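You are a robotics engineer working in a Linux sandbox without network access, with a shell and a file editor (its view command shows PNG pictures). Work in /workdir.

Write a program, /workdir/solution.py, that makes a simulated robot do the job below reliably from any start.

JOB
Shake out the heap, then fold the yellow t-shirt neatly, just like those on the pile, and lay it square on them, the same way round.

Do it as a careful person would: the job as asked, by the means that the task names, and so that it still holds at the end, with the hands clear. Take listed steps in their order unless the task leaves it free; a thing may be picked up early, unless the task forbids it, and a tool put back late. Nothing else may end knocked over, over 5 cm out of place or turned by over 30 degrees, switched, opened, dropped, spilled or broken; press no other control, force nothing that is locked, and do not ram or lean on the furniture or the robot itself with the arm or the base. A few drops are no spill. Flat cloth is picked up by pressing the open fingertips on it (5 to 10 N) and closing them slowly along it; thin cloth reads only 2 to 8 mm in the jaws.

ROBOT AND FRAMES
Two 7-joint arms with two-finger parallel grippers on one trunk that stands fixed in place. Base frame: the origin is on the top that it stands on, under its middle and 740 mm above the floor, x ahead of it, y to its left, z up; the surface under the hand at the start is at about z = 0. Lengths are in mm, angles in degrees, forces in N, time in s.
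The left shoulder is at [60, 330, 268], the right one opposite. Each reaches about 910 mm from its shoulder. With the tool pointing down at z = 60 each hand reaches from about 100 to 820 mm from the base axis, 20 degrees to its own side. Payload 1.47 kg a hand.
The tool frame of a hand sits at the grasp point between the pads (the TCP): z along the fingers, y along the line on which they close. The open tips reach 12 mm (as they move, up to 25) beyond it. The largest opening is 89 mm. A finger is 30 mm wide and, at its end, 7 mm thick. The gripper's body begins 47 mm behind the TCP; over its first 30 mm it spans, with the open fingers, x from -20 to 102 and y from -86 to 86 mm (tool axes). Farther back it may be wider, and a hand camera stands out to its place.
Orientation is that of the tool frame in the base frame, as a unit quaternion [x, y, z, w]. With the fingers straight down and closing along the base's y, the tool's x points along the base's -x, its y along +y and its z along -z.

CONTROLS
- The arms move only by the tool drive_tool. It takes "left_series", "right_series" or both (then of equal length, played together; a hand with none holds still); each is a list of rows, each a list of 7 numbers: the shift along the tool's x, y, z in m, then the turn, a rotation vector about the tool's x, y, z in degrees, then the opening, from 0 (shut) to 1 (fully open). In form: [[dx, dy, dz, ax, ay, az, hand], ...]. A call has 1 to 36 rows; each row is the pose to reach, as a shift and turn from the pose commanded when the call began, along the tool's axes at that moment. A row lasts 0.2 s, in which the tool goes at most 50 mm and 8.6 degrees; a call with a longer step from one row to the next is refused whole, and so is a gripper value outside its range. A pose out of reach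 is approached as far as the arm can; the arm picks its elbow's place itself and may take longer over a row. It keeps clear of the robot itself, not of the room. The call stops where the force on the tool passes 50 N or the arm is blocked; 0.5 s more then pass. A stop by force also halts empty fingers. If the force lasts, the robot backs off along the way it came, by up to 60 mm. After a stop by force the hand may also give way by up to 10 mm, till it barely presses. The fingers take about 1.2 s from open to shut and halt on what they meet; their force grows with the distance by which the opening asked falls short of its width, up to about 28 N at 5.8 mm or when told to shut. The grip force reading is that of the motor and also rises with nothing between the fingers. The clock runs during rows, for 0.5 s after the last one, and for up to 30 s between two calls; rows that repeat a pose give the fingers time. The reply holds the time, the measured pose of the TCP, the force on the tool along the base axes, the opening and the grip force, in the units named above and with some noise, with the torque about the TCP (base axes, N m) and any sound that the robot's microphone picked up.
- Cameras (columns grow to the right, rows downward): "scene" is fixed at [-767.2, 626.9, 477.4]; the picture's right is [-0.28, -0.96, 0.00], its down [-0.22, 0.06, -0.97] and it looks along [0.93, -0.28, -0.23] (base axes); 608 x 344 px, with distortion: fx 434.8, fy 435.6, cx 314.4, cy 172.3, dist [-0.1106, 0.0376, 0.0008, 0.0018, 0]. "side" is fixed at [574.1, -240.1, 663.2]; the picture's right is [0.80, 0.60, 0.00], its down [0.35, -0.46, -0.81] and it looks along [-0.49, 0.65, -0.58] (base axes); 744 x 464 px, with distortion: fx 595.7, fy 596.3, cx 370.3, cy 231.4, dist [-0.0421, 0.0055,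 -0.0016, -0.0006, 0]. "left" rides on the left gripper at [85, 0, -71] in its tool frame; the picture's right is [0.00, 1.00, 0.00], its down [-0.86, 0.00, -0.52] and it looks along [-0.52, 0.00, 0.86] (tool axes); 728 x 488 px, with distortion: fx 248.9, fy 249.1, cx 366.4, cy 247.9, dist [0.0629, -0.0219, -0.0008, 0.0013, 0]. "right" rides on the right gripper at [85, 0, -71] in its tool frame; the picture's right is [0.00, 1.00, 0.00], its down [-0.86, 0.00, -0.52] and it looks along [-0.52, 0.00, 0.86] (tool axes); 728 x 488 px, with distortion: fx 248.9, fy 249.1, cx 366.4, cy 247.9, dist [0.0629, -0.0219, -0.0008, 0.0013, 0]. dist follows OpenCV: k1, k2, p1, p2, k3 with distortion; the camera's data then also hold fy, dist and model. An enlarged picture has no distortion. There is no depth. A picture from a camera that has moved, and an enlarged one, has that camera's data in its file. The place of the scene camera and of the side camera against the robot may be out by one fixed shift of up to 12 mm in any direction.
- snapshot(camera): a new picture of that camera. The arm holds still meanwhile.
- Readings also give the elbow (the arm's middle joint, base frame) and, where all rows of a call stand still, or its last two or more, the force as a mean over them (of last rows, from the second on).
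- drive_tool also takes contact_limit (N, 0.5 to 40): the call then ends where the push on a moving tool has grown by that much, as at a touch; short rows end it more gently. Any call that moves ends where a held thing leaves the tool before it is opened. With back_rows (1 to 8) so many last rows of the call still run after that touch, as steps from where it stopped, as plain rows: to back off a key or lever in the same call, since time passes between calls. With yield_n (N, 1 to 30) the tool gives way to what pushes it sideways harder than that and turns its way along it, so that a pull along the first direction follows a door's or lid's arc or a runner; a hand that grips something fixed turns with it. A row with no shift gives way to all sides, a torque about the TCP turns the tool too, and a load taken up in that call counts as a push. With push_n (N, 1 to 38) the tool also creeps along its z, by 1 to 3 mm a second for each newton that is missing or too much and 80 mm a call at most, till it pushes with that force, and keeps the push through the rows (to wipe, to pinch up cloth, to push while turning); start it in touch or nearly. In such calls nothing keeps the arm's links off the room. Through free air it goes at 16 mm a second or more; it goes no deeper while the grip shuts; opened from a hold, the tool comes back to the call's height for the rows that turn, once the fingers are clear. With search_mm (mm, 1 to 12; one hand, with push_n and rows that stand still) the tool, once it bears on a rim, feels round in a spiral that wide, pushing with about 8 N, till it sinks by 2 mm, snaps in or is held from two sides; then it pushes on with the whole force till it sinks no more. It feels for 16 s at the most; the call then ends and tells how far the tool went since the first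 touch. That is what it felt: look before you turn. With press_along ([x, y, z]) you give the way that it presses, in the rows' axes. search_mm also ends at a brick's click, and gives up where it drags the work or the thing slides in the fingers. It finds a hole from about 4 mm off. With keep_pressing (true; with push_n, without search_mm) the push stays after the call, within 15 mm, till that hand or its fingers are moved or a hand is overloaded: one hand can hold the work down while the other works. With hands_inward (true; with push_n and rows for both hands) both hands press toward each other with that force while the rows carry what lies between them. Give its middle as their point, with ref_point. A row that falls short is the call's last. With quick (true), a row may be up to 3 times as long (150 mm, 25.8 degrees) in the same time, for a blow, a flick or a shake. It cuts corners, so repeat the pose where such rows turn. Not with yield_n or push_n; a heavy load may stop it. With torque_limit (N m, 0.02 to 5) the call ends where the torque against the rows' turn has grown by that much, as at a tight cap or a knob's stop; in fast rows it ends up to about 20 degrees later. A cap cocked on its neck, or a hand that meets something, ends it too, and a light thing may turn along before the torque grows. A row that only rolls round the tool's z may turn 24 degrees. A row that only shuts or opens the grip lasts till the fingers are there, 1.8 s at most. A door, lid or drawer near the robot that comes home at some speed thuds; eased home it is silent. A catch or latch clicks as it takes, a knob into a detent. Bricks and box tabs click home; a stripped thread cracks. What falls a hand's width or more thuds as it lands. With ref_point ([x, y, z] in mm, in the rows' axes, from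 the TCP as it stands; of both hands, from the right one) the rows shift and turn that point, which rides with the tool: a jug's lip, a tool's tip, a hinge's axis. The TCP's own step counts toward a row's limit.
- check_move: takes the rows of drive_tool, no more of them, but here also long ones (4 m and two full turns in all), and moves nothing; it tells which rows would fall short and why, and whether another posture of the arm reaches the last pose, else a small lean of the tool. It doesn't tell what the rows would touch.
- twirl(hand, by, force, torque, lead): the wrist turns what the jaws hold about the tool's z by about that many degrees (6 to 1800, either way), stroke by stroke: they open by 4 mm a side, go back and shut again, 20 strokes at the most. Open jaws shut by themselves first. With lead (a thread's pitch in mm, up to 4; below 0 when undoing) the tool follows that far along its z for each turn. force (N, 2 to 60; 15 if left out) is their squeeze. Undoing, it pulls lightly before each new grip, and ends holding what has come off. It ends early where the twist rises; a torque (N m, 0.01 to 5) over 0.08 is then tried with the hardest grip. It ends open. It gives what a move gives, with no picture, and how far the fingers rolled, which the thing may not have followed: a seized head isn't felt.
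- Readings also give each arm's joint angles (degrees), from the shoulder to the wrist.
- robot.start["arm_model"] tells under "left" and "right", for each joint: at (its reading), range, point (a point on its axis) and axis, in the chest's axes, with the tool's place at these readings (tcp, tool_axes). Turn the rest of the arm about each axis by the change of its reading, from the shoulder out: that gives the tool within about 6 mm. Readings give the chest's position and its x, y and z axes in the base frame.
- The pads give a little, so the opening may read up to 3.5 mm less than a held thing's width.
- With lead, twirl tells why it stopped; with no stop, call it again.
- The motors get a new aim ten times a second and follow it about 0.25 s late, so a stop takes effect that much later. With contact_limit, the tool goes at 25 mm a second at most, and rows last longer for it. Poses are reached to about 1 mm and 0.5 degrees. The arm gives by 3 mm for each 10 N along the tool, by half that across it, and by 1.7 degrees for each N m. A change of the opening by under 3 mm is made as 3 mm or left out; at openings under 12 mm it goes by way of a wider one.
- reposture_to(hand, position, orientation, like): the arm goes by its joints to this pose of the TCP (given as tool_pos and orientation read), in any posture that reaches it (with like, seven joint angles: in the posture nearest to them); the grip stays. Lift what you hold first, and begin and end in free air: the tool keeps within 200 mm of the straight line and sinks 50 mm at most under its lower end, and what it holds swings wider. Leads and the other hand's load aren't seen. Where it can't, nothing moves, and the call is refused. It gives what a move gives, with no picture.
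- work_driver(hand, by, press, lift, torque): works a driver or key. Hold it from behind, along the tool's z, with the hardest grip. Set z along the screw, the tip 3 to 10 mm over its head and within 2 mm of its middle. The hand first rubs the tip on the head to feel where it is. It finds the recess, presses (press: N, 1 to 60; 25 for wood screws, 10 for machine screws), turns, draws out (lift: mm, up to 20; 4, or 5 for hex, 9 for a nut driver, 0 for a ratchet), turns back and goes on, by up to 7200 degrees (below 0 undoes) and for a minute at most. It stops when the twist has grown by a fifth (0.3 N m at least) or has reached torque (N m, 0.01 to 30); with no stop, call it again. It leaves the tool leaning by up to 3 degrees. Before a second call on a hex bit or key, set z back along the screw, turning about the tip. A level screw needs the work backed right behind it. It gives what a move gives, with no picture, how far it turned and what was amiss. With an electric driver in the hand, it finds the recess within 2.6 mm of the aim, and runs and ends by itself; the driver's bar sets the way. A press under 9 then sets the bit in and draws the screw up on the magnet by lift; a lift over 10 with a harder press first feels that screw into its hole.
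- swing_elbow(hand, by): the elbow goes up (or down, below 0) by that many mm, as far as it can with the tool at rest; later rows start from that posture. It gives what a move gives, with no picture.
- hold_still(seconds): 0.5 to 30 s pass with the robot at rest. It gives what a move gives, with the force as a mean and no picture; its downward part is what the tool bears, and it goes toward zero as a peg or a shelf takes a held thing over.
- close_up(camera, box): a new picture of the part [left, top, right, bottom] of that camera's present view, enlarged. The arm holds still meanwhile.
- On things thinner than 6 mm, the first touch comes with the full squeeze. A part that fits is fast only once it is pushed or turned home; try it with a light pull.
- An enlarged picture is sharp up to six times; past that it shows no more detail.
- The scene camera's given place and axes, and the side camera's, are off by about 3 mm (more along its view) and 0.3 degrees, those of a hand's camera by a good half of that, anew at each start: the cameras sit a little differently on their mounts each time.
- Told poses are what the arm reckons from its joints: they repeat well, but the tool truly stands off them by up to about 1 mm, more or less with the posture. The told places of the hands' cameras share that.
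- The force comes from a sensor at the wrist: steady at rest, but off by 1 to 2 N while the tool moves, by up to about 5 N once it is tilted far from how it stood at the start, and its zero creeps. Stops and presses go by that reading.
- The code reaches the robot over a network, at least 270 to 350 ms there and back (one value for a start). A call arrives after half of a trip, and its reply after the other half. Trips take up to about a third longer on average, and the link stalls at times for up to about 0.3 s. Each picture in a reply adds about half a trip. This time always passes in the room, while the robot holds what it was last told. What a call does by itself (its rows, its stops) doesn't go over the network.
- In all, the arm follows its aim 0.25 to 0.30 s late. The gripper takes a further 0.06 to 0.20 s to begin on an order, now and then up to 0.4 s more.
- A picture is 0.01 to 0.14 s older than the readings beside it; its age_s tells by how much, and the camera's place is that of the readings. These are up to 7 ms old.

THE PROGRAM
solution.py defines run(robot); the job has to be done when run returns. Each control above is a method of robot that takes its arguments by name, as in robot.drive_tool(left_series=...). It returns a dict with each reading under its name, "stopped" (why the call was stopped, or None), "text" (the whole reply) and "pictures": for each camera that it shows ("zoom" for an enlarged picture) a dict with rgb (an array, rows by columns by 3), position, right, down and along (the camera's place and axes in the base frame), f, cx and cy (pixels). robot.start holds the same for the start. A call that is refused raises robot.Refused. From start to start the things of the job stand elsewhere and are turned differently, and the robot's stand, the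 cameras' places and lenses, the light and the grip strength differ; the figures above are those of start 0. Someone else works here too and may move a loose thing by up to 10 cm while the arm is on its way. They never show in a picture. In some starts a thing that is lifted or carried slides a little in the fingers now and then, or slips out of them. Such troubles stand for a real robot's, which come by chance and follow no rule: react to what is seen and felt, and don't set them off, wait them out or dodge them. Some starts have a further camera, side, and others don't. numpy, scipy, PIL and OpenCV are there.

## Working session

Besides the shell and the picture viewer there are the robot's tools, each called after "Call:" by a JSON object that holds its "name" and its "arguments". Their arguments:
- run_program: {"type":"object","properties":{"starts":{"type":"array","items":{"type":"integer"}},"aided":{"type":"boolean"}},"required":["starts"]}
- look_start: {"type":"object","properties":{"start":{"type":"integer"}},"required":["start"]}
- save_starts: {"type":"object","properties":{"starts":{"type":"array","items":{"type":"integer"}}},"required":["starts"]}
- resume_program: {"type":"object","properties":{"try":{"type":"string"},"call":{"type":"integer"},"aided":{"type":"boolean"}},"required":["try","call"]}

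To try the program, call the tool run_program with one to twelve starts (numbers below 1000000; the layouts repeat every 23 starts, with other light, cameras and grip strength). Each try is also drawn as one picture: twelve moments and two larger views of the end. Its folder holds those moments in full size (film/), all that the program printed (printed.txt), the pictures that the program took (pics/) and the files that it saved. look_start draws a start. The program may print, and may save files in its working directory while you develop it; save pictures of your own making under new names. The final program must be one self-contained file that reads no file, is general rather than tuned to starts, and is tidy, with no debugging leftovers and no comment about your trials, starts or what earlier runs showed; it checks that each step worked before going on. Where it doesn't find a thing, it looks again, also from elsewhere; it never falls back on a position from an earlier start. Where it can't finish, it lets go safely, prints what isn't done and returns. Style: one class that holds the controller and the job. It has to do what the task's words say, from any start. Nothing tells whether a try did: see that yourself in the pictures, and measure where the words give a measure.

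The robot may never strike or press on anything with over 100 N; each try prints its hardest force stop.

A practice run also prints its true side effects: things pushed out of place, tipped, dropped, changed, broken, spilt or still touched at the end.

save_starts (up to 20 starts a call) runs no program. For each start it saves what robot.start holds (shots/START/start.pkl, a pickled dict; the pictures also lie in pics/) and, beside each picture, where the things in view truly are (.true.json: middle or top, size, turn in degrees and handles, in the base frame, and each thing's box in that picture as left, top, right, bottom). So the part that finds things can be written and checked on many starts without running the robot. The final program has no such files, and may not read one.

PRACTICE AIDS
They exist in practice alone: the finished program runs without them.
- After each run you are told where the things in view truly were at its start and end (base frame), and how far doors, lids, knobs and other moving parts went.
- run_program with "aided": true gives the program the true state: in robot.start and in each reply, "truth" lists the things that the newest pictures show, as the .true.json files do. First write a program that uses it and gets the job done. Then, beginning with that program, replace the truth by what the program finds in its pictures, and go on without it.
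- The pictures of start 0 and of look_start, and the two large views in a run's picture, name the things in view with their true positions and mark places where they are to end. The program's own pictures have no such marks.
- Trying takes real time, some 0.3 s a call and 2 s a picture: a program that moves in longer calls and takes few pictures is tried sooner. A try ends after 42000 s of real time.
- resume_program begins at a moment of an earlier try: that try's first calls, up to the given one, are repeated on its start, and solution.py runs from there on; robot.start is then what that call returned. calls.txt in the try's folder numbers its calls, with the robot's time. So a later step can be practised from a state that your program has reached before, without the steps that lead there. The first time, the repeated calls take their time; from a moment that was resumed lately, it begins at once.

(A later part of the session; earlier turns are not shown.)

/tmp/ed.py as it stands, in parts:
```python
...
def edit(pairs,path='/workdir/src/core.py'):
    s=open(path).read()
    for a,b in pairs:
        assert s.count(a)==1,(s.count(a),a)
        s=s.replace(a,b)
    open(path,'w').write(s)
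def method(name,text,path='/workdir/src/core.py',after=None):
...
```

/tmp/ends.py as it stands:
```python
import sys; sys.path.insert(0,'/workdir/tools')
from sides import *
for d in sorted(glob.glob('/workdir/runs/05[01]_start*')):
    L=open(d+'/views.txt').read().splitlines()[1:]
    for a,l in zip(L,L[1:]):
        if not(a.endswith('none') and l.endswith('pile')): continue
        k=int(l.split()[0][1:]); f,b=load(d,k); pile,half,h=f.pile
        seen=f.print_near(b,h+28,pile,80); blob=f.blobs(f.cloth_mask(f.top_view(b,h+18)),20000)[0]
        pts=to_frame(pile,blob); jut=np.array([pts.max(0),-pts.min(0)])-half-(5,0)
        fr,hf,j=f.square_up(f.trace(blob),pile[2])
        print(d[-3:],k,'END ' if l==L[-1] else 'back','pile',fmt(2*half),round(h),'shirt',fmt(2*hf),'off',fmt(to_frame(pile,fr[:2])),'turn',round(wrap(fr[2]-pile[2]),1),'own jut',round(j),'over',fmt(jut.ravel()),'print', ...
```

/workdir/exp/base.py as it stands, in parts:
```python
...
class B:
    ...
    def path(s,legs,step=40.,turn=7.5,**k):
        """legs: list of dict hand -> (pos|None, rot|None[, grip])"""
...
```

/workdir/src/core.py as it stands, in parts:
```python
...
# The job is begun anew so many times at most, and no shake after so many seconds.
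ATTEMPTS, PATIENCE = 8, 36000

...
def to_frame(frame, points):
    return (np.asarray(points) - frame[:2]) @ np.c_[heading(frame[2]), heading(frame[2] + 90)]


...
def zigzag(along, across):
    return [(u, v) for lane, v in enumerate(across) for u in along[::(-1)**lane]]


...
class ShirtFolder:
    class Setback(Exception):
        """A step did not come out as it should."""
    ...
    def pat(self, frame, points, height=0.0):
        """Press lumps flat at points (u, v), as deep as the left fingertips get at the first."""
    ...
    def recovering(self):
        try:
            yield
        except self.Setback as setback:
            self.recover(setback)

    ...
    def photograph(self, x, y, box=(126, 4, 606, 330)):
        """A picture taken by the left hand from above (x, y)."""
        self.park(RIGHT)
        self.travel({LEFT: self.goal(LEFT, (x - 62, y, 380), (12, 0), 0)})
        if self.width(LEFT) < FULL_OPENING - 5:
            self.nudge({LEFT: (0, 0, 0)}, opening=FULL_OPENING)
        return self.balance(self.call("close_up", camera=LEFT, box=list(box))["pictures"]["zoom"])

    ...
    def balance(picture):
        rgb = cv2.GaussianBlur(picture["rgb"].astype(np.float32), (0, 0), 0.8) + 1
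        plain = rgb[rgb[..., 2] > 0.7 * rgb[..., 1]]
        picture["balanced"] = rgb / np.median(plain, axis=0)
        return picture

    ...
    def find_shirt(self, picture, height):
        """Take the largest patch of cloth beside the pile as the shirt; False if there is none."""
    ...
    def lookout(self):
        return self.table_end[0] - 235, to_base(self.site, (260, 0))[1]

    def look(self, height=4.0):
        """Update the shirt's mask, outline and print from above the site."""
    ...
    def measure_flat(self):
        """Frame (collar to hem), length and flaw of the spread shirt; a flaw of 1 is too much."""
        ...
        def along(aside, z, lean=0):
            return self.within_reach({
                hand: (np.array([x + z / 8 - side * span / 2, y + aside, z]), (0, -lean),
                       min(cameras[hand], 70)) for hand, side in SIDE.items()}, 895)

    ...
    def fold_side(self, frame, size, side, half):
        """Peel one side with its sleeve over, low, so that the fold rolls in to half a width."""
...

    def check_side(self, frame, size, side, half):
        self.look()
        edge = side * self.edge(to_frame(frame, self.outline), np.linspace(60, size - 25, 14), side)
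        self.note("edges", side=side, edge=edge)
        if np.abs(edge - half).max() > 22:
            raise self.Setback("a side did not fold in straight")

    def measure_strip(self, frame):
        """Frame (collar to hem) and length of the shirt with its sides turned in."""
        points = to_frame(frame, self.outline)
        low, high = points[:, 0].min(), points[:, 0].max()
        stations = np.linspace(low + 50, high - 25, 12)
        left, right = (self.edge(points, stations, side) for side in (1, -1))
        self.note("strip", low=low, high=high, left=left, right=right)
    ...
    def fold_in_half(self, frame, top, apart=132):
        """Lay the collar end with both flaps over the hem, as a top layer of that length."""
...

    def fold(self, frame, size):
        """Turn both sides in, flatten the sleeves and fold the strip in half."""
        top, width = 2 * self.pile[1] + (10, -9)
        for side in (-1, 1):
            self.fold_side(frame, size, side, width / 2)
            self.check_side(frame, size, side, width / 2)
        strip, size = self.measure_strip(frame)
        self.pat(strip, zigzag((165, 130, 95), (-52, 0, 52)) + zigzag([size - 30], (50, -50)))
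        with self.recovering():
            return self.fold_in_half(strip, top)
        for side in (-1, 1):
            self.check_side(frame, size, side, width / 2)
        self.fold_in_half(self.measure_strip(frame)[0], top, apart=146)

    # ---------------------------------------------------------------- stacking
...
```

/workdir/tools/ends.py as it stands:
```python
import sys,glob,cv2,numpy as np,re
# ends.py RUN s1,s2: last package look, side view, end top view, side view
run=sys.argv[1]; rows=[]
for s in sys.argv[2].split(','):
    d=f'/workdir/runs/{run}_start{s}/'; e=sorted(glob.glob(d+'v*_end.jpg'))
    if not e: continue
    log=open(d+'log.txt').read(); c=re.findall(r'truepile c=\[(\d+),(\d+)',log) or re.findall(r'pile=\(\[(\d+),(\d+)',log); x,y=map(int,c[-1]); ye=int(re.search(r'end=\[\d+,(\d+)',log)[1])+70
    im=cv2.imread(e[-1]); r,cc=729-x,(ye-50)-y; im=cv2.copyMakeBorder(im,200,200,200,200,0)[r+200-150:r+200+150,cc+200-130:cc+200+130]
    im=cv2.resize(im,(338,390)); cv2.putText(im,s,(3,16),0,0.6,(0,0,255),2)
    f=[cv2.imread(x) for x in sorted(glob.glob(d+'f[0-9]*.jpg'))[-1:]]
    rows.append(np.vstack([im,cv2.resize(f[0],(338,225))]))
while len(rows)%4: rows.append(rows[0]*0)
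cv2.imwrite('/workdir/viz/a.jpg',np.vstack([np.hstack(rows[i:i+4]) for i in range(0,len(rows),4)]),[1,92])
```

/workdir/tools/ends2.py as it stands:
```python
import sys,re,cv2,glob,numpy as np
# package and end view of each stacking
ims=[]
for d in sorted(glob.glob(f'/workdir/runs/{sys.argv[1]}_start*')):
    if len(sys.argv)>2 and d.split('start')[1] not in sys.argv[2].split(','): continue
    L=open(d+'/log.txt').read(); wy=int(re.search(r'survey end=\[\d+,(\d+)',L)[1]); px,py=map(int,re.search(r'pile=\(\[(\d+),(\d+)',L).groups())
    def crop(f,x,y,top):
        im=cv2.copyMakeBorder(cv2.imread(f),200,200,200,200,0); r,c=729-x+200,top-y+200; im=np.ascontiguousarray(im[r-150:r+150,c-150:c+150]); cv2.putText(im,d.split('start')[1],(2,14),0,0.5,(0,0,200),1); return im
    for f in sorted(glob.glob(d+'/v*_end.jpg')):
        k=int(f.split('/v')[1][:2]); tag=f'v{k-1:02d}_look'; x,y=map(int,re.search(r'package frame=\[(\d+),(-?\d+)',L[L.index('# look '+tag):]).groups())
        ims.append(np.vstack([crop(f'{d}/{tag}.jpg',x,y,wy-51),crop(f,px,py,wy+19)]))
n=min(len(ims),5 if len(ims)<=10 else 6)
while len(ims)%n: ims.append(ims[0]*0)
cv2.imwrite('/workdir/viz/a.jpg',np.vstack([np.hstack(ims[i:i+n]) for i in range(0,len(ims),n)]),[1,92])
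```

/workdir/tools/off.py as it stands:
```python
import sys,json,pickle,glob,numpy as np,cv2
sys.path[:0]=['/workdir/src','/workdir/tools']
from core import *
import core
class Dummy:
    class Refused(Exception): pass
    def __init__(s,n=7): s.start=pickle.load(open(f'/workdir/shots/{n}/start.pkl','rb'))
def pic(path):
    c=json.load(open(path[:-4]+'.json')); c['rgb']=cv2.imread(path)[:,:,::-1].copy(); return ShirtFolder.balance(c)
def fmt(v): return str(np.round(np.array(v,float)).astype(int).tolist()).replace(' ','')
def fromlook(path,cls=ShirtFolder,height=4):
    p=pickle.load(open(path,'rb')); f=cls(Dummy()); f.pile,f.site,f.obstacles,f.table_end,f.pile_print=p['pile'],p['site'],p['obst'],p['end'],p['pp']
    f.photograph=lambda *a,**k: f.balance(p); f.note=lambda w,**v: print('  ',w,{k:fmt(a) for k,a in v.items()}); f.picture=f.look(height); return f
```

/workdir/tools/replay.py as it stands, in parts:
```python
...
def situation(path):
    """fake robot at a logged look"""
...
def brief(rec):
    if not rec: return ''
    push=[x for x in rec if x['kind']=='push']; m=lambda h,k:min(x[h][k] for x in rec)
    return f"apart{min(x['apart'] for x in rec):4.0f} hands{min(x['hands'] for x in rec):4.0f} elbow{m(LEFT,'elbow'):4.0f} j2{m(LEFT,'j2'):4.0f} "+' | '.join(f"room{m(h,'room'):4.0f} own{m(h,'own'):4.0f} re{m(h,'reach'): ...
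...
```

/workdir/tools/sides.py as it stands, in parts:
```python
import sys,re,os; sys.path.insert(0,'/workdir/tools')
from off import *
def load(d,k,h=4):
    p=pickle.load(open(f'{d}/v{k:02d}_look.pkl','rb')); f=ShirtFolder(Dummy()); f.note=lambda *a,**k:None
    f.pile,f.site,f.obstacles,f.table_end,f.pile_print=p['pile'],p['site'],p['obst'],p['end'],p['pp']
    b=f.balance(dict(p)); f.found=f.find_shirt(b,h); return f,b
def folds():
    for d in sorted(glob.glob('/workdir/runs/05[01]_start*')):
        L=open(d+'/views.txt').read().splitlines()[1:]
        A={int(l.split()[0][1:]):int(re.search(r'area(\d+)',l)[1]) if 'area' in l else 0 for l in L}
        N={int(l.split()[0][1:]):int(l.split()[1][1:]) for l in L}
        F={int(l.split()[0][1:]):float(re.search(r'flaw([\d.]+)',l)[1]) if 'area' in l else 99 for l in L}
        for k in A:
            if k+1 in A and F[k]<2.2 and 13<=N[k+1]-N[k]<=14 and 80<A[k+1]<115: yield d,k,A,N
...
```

```bash
cd /workdir; cp src/core.py exp/core_1.py; grep -n "def check_side" -A22 src/core.py; grep -n "def fold(self" -A18 src/core.py; cat tools/ed.py clean.sh
cat > /tmp/e.py <<'E'
import sys; sys.path.insert(0,'/workdir/tools')
from ed import *
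method('check_side','''    def check_side(self, frame, size, side, half):
        edge = side * self.edge(to_frame(frame, self.outline), np.linspace(60, size - 25, 14), side)
        if edge.max() > half + 22 or edge.min() < half - 30:
            raise self.Setback("a side did not fold in straight")

    def check_strip(self, frame, size, half):
        """Check both sides along the strip's own axis, as a fold may draw the shirt along."""
        self.look()
        strip, strip_size = self.measure_strip(frame)
        for side in (-1, 1):
            self.check_side(strip, size, side, half)
        return strip, strip_size
''')
method('fold','''    def fold(self, frame, size):
        """Turn both sides in, flatten the sleeves and fold the strip in half."""
        top, width = 2 * self.pile[1] + (10, -9)
        self.fold_side(frame, size, -1, width / 2)
        self.look()
        self.check_side(frame, size, -1, width / 2)
        self.fold_side(frame, size, 1, width / 2)
        strip, size = self.check_strip(frame, size, width / 2)
        self.pat(strip, zigzag((165, 130, 95), (-52, 0, 52)) + zigzag([size - 30], (50, -50)))
        with self.recovering():
            return self.fold_in_half(strip, top)
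        strip, _ = self.check_strip(strip, size, width / 2)
        self.fold_in_half(strip, top, apart=146)
''')
edit([("ATTEMPTS, PATIENCE = 8, 36000","ATTEMPTS, PATIENCE = 16, 36000")])
E
python3 /tmp/e.py; ./clean.sh; diff exp/clean_1.py solution.py
cat > /tmp/chk.py <<'E'
import sys; sys.path.insert(0,'/workdir/tools')
from sides import *
def ok(fn,*a):
    try: r=fn(*a); return 'ok' if r is None else f'ok {fmt(r[0])} {r[1]:.0f}'
    except ShirtFolder.Setback: return 'REJECT'
strips=set()
for d,k,A,N in folds():
    f,_=load(d,k); fr,size,flaw=f.measure_flat(); half=f.pile[1][1]-4.5
    a,_=load(d,k+1); b,_=load(d,k+2); strips|={(d,k+2)}|({(d,k+3)} if A.get(k+3)==A[k+2] else set())
    print(d[-3:],k,'first',ok(a.check_side,fr,size,-1,half),'| area',A[k+2],'strip',ok(b.check_strip,fr,size,half))
n=0
for d in sorted(glob.glob('/workdir/runs/05[01]_start*')):
    for p in sorted(glob.glob(d+'/v*_look.pkl')):
        k=int(os.path.basename(p)[1:].split('_')[0])
        if (d,k) in strips: continue
        f,_=load(d,k)
        if not f.found: continue
        n+=1; r=ok(f.check_strip,f.site,420,85)
        if r!='REJECT': print('other view accepted',d[-3:],k,r)
print(n,'other views')
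E
python3 /tmp/chk.py; timeout 120 python3 tools/fake.py 1,5 all 2>&1 | tail -12 | cut -c1-200
```

```text
1164:    def check_side(self, frame, size, side, half):
1165-        self.look()
1166-        edge = side * self.edge(to_frame(frame, self.outline), np.linspace(60, size - 25, 14), side)
1167-        self.note("edges", side=side, edge=edge)
1168-        if np.abs(edge - half).max() > 22:
1169-            raise self.Setback("a side did not fold in straight")
1170-
1171-    def measure_strip(self, frame):
1172-        """Frame (collar to hem) and length of the shirt with its sides turned in."""
1173-        points = to_frame(frame, self.outline)
1174-        low, high = points[:, 0].min(), points[:, 0].max()
1175-        stations = np.linspace(low + 50, high - 25, 12)
1176-        left, right = (self.edge(points, stations, side) for side in (1, -1))
1177-        self.note("strip", low=low, high=high, left=left, right=right)
1178-        slope, offset = np.polyfit(stations, (left + right) / 2, 1)
1179-        origin = to_base(frame, (low, offset + slope * low))
1180-        return np.append(origin, frame[2] + bearing((1, slope))), high - low
1181-
1182-    def fold_in_half(self, frame, top, apart=132):
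1183-        """Lay the collar end with both flaps over the hem, as a top layer of that length."""
1184-        points = to_frame(frame, self.outline)
1185-        ahead = heading(frame[2])
1186-        inward = {hand: -side * heading(frame[2] + 90) for hand, side in SIDE.items()}
1207:    def fold(self, frame, size):
1208-        """Turn both sides in, flatten the sleeves and fold the strip in half."""
1209-        top, width = 2 * self.pile[1] + (10, -9)
1210-        for side in (-1, 1):
1211-            self.fold_side(frame, size, side, width / 2)
1212-            self.check_side(frame, size, side, width / 2)
1213-        strip, size = self.measure_strip(frame)
1214-        self.pat(strip, zigzag((165, 130, 95), (-52, 0, 52)) + zigzag([size - 30], (50, -50)))
1215-        with self.recovering():
1216-            return self.fold_in_half(strip, top)
1217-        for side in (-1, 1):
1218-            self.check_side(frame, size, side, width / 2)
1219-        self.fold_in_half(self.measure_strip(frame)[0], top, apart=146)
1220-
1221-    # ---------------------------------------------------------------- stacking
1222-
1223-    def square_up(self, outline, way):
1224-        """Frame and half sizes of a folded shirt by its sides, and how far anything juts."""
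1225-        frame, half = self.rectangle(outline, way)
import re
def edit(pairs,path='/workdir/src/core.py'):
    s=open(path).read()
    for a,b in pairs:
        assert s.count(a)==1,(s.count(a),a)
        s=s.replace(a,b)
    open(path,'w').write(s)
def method(name,text,path='/workdir/src/core.py',after=None):
    s=open(path).read()
    pat=lambda n: re.search(r'^(    @staticmethod\n)?    def '+n+r'\(.*?(?=^    def |^    @static|^    # -----|^\S)',s,re.S|re.M)
    m=pat(name); text=text.strip('\n')+'\n\n' if text.strip() else ''
    if m:
        if s[m.end()]!=' ': text+='\n'
        s=s[:m.start()]+text+s[m.end():]
    else: m=pat(after); s=s[:m.end()]+text+s[m.end():]
    open(path,'w').write(s)
#!/bin/sh
cd /workdir; python3 - <<'P'
import re,ast
s=open('src/core.py').read()
s=s.replace("    def note(self, what, **values):\n        pass\n\n","")
s=re.sub(r'^ +self\.note\(.*\)\n','',s,flags=re.M)
assert 'note' not in s; t=ast.parse(s); open('solution.py','w').write(s)
names={n.id for n in ast.walk(t) if isinstance(n,ast.Name) and isinstance(n.ctx,ast.Load)}|{n.attr for n in ast.walk(t) if isinstance(n,ast.Attribute) and isinstance(n.ctx,ast.Load)}
for n in ast.walk(t):
    if isinstance(n,ast.FunctionDef):
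        if n.name not in names and not n.name.startswith('__'): print('unused',n.name)
        ld={m.id for m in ast.walk(n) if isinstance(m,ast.Name) and isinstance(m.ctx,ast.Load)}
        for v in ({m.id for m in ast.walk(n) if isinstance(m,ast.Name)}|{a.arg for a in n.args.args})-ld-{'_'}: print('unused',n.name,v)
    if isinstance(n,(ast.Name,ast.Attribute)) and isinstance(n.ctx,ast.Store) and (getattr(n,'id',None) or n.attr) not in names|{'_'}: print('never read',getattr(n,'id',None) or n.attr)
    if isinstance(n,ast.alias) and (n.asname or n.name) not in names: print('import',n.name)
print(s.count('\n'),'lines, longest',max(map(len,s.split('\n'))))
P
1356 lines, longest 100
50c50
< ATTEMPTS, PATIENCE = 8, 36000
---
> ATTEMPTS, PATIENCE = 16, 36000
1158d1157
<         self.look()
1160c1159
<         if np.abs(edge - half).max() > 22:
---
>         if edge.max() > half + 22 or edge.min() < half - 30:
1162a1162,1169
>     def check_strip(self, frame, size, half):
>         """Check both sides along the strip's own axis, as a fold may draw the shirt along."""
>         self.look()
>         strip, strip_size = self.measure_strip(frame)
>         for side in (-1, 1):
>             self.check_side(strip, size, side, half)
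>         return strip, strip_size
> 
1201,1204c1208,1212
<         for side in (-1, 1):
<             self.fold_side(frame, size, side, width / 2)
<             self.check_side(frame, size, side, width / 2)
<         strip, size = self.measure_strip(frame)
---
>         self.fold_side(frame, size, -1, width / 2)
>         self.look()
>         self.check_side(frame, size, -1, width / 2)
>         self.fold_side(frame, size, 1, width / 2)
>         strip, size = self.check_strip(frame, size, width / 2)
1208,1210c1216,1217
<         for side in (-1, 1):
<             self.check_side(frame, size, side, width / 2)
<         self.fold_in_half(self.measure_strip(frame)[0], top, apart=146)
---
>         strip, _ = self.check_strip(strip, size, width / 2)
>         self.fold_in_half(strip, top, apart=146)
 hemN  27s cpu1.8 apart  25 room  50 el  75 reach 186-531 lean 36 j6  19 j7 165 p 36/ 1 | room  18 el 255 reach 318-626 lean 20 j6  26 j7  64 p  0/ 0 
 hem   26s cpu1.5 apart  75 room  53 el 108 reach 345-531 lean 20 j6  19 j7 109 p  0/ 0 | room  12 el 223 reach 371-629 lean 20 j6  46 j7  68 p 10/ 2 
 swing 25s cpu1.7 apart  74 room  31 el  72 reach 193-533 lean 10 j6  12 j7  94 p  0/ 0 | room  11 el 223 reach 371-629 lean 42 j6  30 j7 121 p 10/ 2 
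 swingN 27s cpu1.8 apart  78 room  21 el  61 reach 186-533 lean 29 j6  12 j7  94 p 29/ 1 | room  12 el 257 reach 318-628 lean 42 j6  26 j7  96 p  0/ 0 
 swingA 27s cpu1.7 apart  78 room  55 el  72 reach 193-533 lean 10 j6  12 j7  94 p  0/ 0 | room  12 el 257 reach 371-628 lean 42 j6  30 j7 143 p  0/ 0 
 swingB 24s cpu1.5 apart  75 room  36 el  75 reach 186-535 lean 10 j6  12 j7  94 p 10/ 2 | room  12 el 257 reach 371-628 lean 42 j6  30 j7  35 p  0/ 0 
 odd   32s cpu1.9 apart  13 room  13 el 109 reach 185-617 lean 16 j6  24 j7  78 p 16/ 1 | room  33 el 367 reach 321-627 lean 32 j6  18 j7 115 p  5/ 4 
 hemS  26s cpu1.6 apart  60 room  13 el 107 reach 346-531 lean 20 j6  19 j7 109 p  0/ 0 | room  19 el 254 reach 361-627 lean 20 j6  29 j7  64 p  0/ 0 
 right 16s cpu1.1 apart  21 room   9 el  17 reach 426-521 lean 50 j6  15 j7  68 p  5/ 3 | room  24 el 237 reach 315-625 lean 49 j6  13 j7  50 p 11/ 0 
 left  15s cpu1.1 apart  17 room   6 el 116 reach 435-550 lean 50 j6  35 j7  40 p  0/ 0 | room  21 el 244 reach 358-626 lean 50 j6 -23 j7  62 p  0/ 0 
 half  21s cpu1.5 apart  10 room   9 el  52 reach 182-529 lean 43 j6  44 j7 153 p 21/ 3 | room   7 el 239 reach 328-627 lean 30 j6  11 j7 119 p 25/ 1 
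 stack 45s cpu2.6 apart  44 room   7 el 138 reach 188-398 lean 15 j6  18 j7  47 p 15/15 | room   8 el 249 reach 370-628 lean 30 j6  -8 j7  71 p 29/14 
Traceback (most recent call last):
  File "/tmp/chk.py", line 10, in <module>
    print(d[-3:],k,'first',ok(a.check_side,fr,size,-1,half),'| area',A[k+2],'strip',ok(b.check_strip,fr,size,half))
                                                                                    ~~^^^^^^^^^^^^^^^^^^^^^^^^^^^^
  File "/tmp/chk.py", line 4, in ok
    try: r=fn(*a); return 'ok' if r is None else f'ok {fmt(r[0])} {r[1]:.0f}'
           ~~^^^^
  File "/workdir/src/core.py", line 1171, in check_strip
    self.look()
    ~~~~~~~~~^^
  File "/workdir/src/core.py", line 814, in look
    picture = self.photograph(*place)
  File "/workdir/src/core.py", line 568, in photograph
    self.park(RIGHT)
    ~~~~~~~~~^^^^^^^
  File "/workdir/src/core.py", line 338, in park
    self.travel({hand: self.goal(hand, PARK[hand], camera=0)})
    ~~~~~~~~~~~^^^^^^^^^^^^^^^^^^^^^^^^^^^^^^^^^^^^^^^^^^^^^^^
  File "/workdir/src/core.py", line 330, in travel
    self.call("reposture_to", hand=hand, orientation=rotation.as_quat().tolist(),
    ~~~~~~~~~^^^^^^^^^^^^^^^^^^^^^^^^^^^^^^^^^^^^^^^^^^^^^^^^^^^^^^^^^^^^^^^^^^^^
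              position=(tip - rotation.apply([0, 0, TCP_TO_TIP])).tolist(),
              ^^^^^^^^^^^^^^^^^^^^^^^^^^^^^^^^^^^^^^^^^^^^^^^^^^^^^^^^^^^^^
              like=self.posture(hand, tip, rotation))
              ^^^^^^^^^^^^^^^^^^^^^^^^^^^^^^^^^^^^^^^
  File "/workdir/src/core.py", line 234, in call
    reply = getattr(self.robot, control)(**arguments)
            ~~~~~~~^^^^^^^^^^^^^^^^^^^^^
AttributeError: 'Dummy' object has no attribute 'reposture_to'
```

```bash
cd /workdir; sed -i 's/f.note=lambda \*a,\*\*k:None/f.note=f.look=lambda *a,**k:None/' tools/sides.py; python3 /tmp/chk.py
cat > /tmp/flow.py <<'E'
# whole fold() of the clean file on recorded pictures with the fake robot, incl. the retry branch
import sys; sys.path[:0]=['/workdir/tools','/workdir']
from replay import *
import replay, solution
replay.ShirtFolder=solution.ShirtFolder
for run,k,fail,views in (('051_start464',55,0,(56,57)),('051_start464',123,1,(124,125,125)),('051_start464',94,1,(95,96,97)),('050_start477',23,0,(24,25))):
    f,rec=situation(f'{run}/v{k:02d}'); fr,size,_=f.measure_flat(); it=iter(views)
    def look(height=4.0):
        f.photograph(*f.lookout()); f.find_shirt(f.balance(pickle.load(open(f'/workdir/runs/{run}/v{next(it):02d}_look.pkl','rb'))),4)
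    f.look=look; real=f.fold_in_half; left=[fail]
    def half(*a,**kw):
        if left[0]: left[0]-=1; raise f.Setback('test')
        return real(*a,**kw)
    f.fold_in_half=half
    try: f.fold(fr,size); r='done'
    except f.Setback as s: r=str(s)
    print(run,k,r,brief(rec))
E
python3 /tmp/flow.py
```

```text
461 21 first ok | area 68 strip ok [229,233,15] 430
461 36 first ok | area 74 strip ok [206,273,8] 443
461 50 first ok | area 71 strip ok [226,208,18] 443
461 66 first ok | area 69 strip ok [219,219,17] 441
461 73 first ok | area 104 strip REJECT
461 82 first ok | area 69 strip ok [227,245,13] 422
462 14 first ok | area 68 strip ok [218,141,13] 432
465 14 first ok | area 69 strip ok [211,123,18] 435
465 37 first ok | area 67 strip ok [217,127,17] 433
465 54 first ok | area 68 strip ok [258,95,23] 428
469 21 first ok | area 69 strip ok [204,28,16] 437
476 18 first ok | area 71 strip ok [222,45,23] 434
477 23 first ok | area 68 strip ok [219,220,19] 434
477 39 first ok | area 82 strip REJECT
477 53 first ok | area 69 strip ok [224,231,17] 433
477 80 first ok | area 96 strip REJECT
477 85 first ok | area 69 strip ok [233,231,18] 419
464 29 first ok | area 69 strip ok [231,215,15] 440
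464 55 first ok | area 66 strip ok [217,220,16] 433
464 69 first ok | area 66 strip ok [219,214,18] 437
464 83 first ok | area 69 strip ok [215,207,18] 437
464 94 first ok | area 71 strip ok [228,204,18] 435
464 104 first ok | area 69 strip ok [220,219,16] 436
464 116 first ok | area 93 strip REJECT
464 123 first ok | area 68 strip ok [218,204,18] 435
471 10 first ok | area 99 strip REJECT
471 26 first ok | area 70 strip ok [212,21,18] 432
478 13 first ok | area 68 strip ok [186,45,13] 438
480 13 first ok | area 72 strip ok [185,9,19] 440
409 other views
051_start464 55 done apart  12 hands  14 elbow  65 j2 -65 room   4 own  34 re 182-542 lean 50 p  0 | room   8 own 192 re 355-626 lean 50 p 11
Setback: test.
051_start464 123 done apart  12 hands  12 elbow  65 j2 -67 room   7 own  24 re 184-548 lean 50 p  5 | room   7 own 192 re 371-627 lean 50 p 11
Setback: test.
051_start464 94 a side did not fold in straight apart  11 hands  85 elbow  72 j2 -32 room   6 own 120 re 194-510 lean 50 p  0 | room  12 own 192 re 370-628 lean 50 p 16
050_start477 23 done apart  10 hands  13 elbow  73 j2 -65 room   7 own  32 re 182-544 lean 50 p  0 | room   7 own 192 re 371-627 lean 50 p 11
```

```bash
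cd /workdir; cp solution.py exp/clean_2.py; python3 -m py_compile solution.py && grep -nE "open\(|pickle|imwrite|truth|note\(" solution.py; grep -n "print(" solution.py | grep -v "def \|_print("
```

```text
546:        print(f"Setback: {setback}.")
551:                print(f"Setback: {further}.")
1345:                    print("The shirt lies folded on the pile.")
1351:            print(f"Setback: {setback}.")
1352:        print("Not done: the shirt does not lie neatly folded on the pile.")
```

Call:
{"name": "run_program", "arguments": {"starts": [481,474]}}

```text
start 481: the program ran to its end; ended at 552 s after 206 calls; force stops 0; side effects: none; picture: runs/052_start481/film.png
truly, at the start (base frame, mm): yellow t-shirt middle [292.0, 126.0, 28.0], its own corners (two of the hem, then the upper outer ends) [[231.0, 149.0, 2.0], [252.0, 60.0, 2.0], [281.0, 30.0, 1.0], [255.0, 212.0, 1.0]], the middle of its top edge [390.0, 97.0, 2.0], 21% lying open; address label middle [495.0, -110.0, 75.0], turned -90.0 degrees; folded yellow t-shirt middle [349.0, 379.0, 31.0], turned -96.0 degrees; label feeder middle [521.0, -110.0, 38.0], turned -90.0 degrees; folded yellow t-shirt middle [353.0, 373.0, 10.0], turned -96.0 degrees
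truly, at the end (base frame, mm): yellow t-shirt middle [340.0, 384.0, 53.0], its own corners (two of the hem, then the upper outer ends) [[430.0, 432.0, 49.0], [391.0, 307.0, 58.0], [416.0, 367.0, 56.0], [359.0, 392.0, 46.0]], the middle of its top edge [455.0, 376.0, 43.0], 27% lying open; brown carton left top flap middle [382.0, -275.0, 8.0], turned to 0.0 degrees (shut 90.0, open 0.0); brown carton left wall middle [295.0, -275.0, 8.0], turned to 2.0 degrees (shut 90.0, open 0.0); brown carton front top flap middle [386.0, -305.0, 2.0], turned to 0.0 degrees (shut 90.0, open 0.0); brown carton middle [295.0, -305.0, 2.0], turned -90.0 degrees; address label middle [495.0, -110.0, 75.0], turned -90.0 degrees; brown carton left bottom flap middle [208.0, -275.0, 8.0], turned to 0.0 degrees (shut 90.0, open 0.0); brown carton front bottom flap middle [204.0, -305.0, 2.0], turned to 0.0 degrees (shut 90.0, open 0.0); brown carton back top flap middle [386.0, -465.0, 11.0], turned to 0.0 degrees (shut 90.0, open 0.0); brown carton back wall middle [295.0, -465.0, 11.0], turned to 178.0 degrees (shut 90.0, open 0.0); folded yellow t-shirt middle [353.0, 379.0, 31.0], turned -96.0 degrees; brown carton back bottom flap middle [204.0, -465.0, 11.0], turned to 0.0 degrees (shut 90.0, open 0.0); label feeder middle [521.0, -110.0, 38.0], turned -90.0 degrees; folded yellow t-shirt middle [357.0, 372.0, 10.0], turned -96.0 degrees
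truly, parts that move: brown carton left top flap turns from 90 (shut) to 0 (open) degrees: 0 at the start, 0 to 0 on the way, 0 at the end; brown carton left wall turns from 90 (shut) to 0 (open) degrees: 2 at the start, 2 to 2 on the way, 2 at the end; brown carton front top flap turns from 90 (shut) to 0 (open) degrees: 0 at the start, 0 to 0 on the way, 0 at the end; brown carton left bottom flap turns from 90 (shut) to 0 (open) degrees: 0 at the start, 0 to 0 on the way, 0 at the end; brown carton front bottom flap turns from 90 (shut) to 0 (open) degrees: 0 at the start, 0 to 0 on the way, 0 at the end; brown carton back top flap turns from 90 (shut) to 0 (open) degrees: 0 at the start, 0 to 0 on the way, 0 at the end; brown carton back wall turns from 90 (shut) to 0 (open) degrees: 178 at the start, 178 to 178 on the way, 178 at the end; brown carton back bottom flap turns from 90 (shut) to 0 (open) degrees: 0 at the start, 0 to 0 on the way, 0 at the end
The shirt lies folded on the pile.

start 474: the program ran to its end; ended at 583 s after 223 calls; force stops 0; side effects: none; picture: runs/052_start474/film.png
truly, at the start (base frame, mm): yellow t-shirt middle [220.0, 157.0, 28.0], its own corners (two of the hem, then the upper outer ends) [[159.0, 181.0, 2.0], [178.0, 92.0, 2.0], [206.0, 61.0, 1.0], [184.0, 243.0, 1.0]], the middle of its top edge [317.0, 126.0, 2.0], 20% lying open; brown carton back top flap middle [386.0, -415.0, 11.0], turned to 0.0 degrees (shut 90.0, open 0.0); brown carton front top flap middle [386.0, -255.0, 2.0], turned to 0.0 degrees (shut 90.0, open 0.0); brown carton left top flap middle [382.0, -225.0, 8.0], turned to 0.0 degrees (shut 90.0, open 0.0); address label middle [495.0, -60.0, 75.0], turned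 -90.0 degrees; label feeder middle [521.0, -60.0, 38.0], turned -90.0 degrees; brown carton back wall middle [295.0, -415.0, 11.0], turned to 178.0 degrees (shut 90.0, open 0.0); brown carton middle [295.0, -255.0, 2.0], turned -90.0 degrees; brown carton left wall middle [295.0, -225.0, 8.0], turned to 2.0 degrees (shut 90.0, open 0.0); folded yellow t-shirt middle [251.0, 435.0, 31.0], turned -96.0 degrees; folded yellow t-shirt middle [255.0, 429.0, 10.0], turned -96.0 degrees; brown carton back bottom flap middle [204.0, -415.0, 11.0], turned to 0.0 degrees (shut 90.0, open 0.0); brown carton left bottom flap middle [208.0, -225.0, 8.0], turned to 0.0 degrees (shut 90.0, open 0.0); brown carton front bottom flap middle [204.0, -255.0, 2.0], turned to 0.0 degrees (shut 90.0, open 0.0)
truly, at the end (base frame, mm): yellow t-shirt middle [251.0, 440.0, 54.0], its own corners (two of the hem, then the upper outer ends) [[319.0, 455.0, 54.0], [322.0, 413.0, 49.0], [268.0, 371.0, 51.0], [271.0, 467.0, 52.0]], the middle of its top edge [373.0, 421.0, 40.0], 27% lying open; brown carton left top flap middle [382.0, -225.0, 8.0], turned to 0.0 degrees (shut 90.0, open 0.0); brown carton front top flap middle [386.0, -255.0, 2.0], turned to 0.0 degrees (shut 90.0, open 0.0); brown carton left wall middle [295.0, -225.0, 8.0], turned to 2.0 degrees (shut 90.0, open 0.0); brown carton middle [295.0, -255.0, 2.0], turned -90.0 degrees; brown carton back top flap middle [386.0, -415.0, 11.0], turned to 0.0 degrees (shut 90.0, open 0.0); brown carton back wall middle [295.0, -415.0, 11.0], turned to 178.0 degrees (shut 90.0, open 0.0); brown carton left bottom flap middle [208.0, -225.0, 8.0], turned to 0.0 degrees (shut 90.0, open 0.0); brown carton front bottom flap middle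 [204.0, -255.0, 2.0], turned to 0.0 degrees (shut 90.0, open 0.0); brown carton back bottom flap middle [204.0, -415.0, 11.0], turned to 0.0 degrees (shut 90.0, open 0.0); folded yellow t-shirt middle [257.0, 434.0, 31.0], turned -96.0 degrees; address label middle [495.0, -60.0, 75.0], turned -90.0 degrees; folded yellow t-shirt middle [261.0, 429.0, 10.0], turned -96.0 degrees; label feeder middle [521.0, -60.0, 38.0], turned -90.0 degrees
truly, parts that move: brown carton back top flap turns from 90 (shut) to 0 (open) degrees: 0 at the start, 0 to 0 on the way, 0 at the end; brown carton front top flap turns from 90 (shut) to 0 (open) degrees: 0 at the start, 0 to 0 on the way, 0 at the end; brown carton left top flap turns from 90 (shut) to 0 (open) degrees: 0 at the start, 0 to 0 on the way, 0 at the end; brown carton back wall turns from 90 (shut) to 0 (open) degrees: 178 at the start, 178 to 178 on the way, 178 at the end; brown carton left wall turns from 90 (shut) to 0 (open) degrees: 2 at the start, 2 to 2 on the way, 2 at the end; brown carton back bottom flap turns from 90 (shut) to 0 (open) degrees: 0 at the start, 0 to 0 on the way, 0 at the end; brown carton left bottom flap turns from 90 (shut) to 0 (open) degrees: 0 at the start, 0 to 0 on the way, 0 at the end; brown carton front bottom flap turns from 90 (shut) to 0 (open) degrees: 0 at the start, 0 to 0 on the way, 0 at the end
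The shirt lies folded on the pile.
```

```bash
cd /workdir; cmp solution.py runs/052_start481/solution.py && echo "solution.py is the file that ran"; timeout 200 python3 tools/rebuild.py 052; sed 's/05\[01\]_start/052_start/' /tmp/ends.py > /tmp/ends2.py; python3 /tmp/ends2.py
python3 - <<'E'
import cv2,glob,numpy as np
rows=[]
for s in (481,474):
    d=f'runs/052_start{s}'; top=cv2.imread(sorted(glob.glob(d+'/v*_look.jpg'))[-1])[230:630,0:400]
    rows.append(np.hstack([top,cv2.imread(d+'/film.png')[600:1000]]))
cv2.imwrite('viz/ends52.jpg',np.vstack(rows),[1,93])
E
```

```text
solution.py is the file that ran
474 18 END  pile [214,178] 36 shirt [229,173] off [13,2] turn -1.0 own jut 3 over [17,2,-10,-1] print [-16,-3] -3
481 17 END  pile [215,178] 34 shirt [222,176] off [0,2] turn 0.1 own jut 6 over [-1,7,0,2] print [-18,-9] 6
```

View /workdir/viz/ends52.jpg

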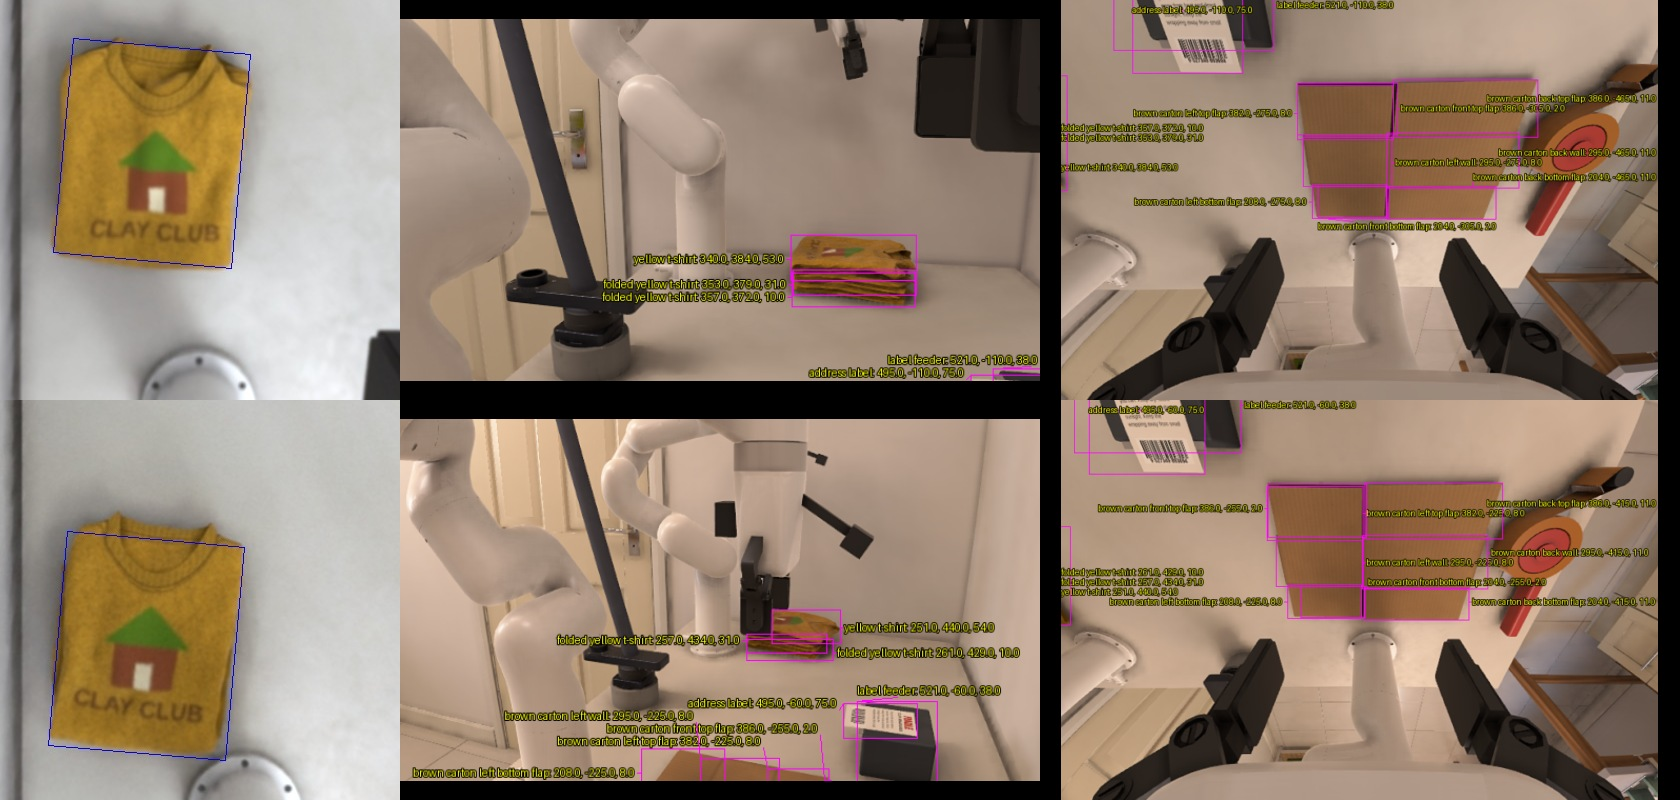

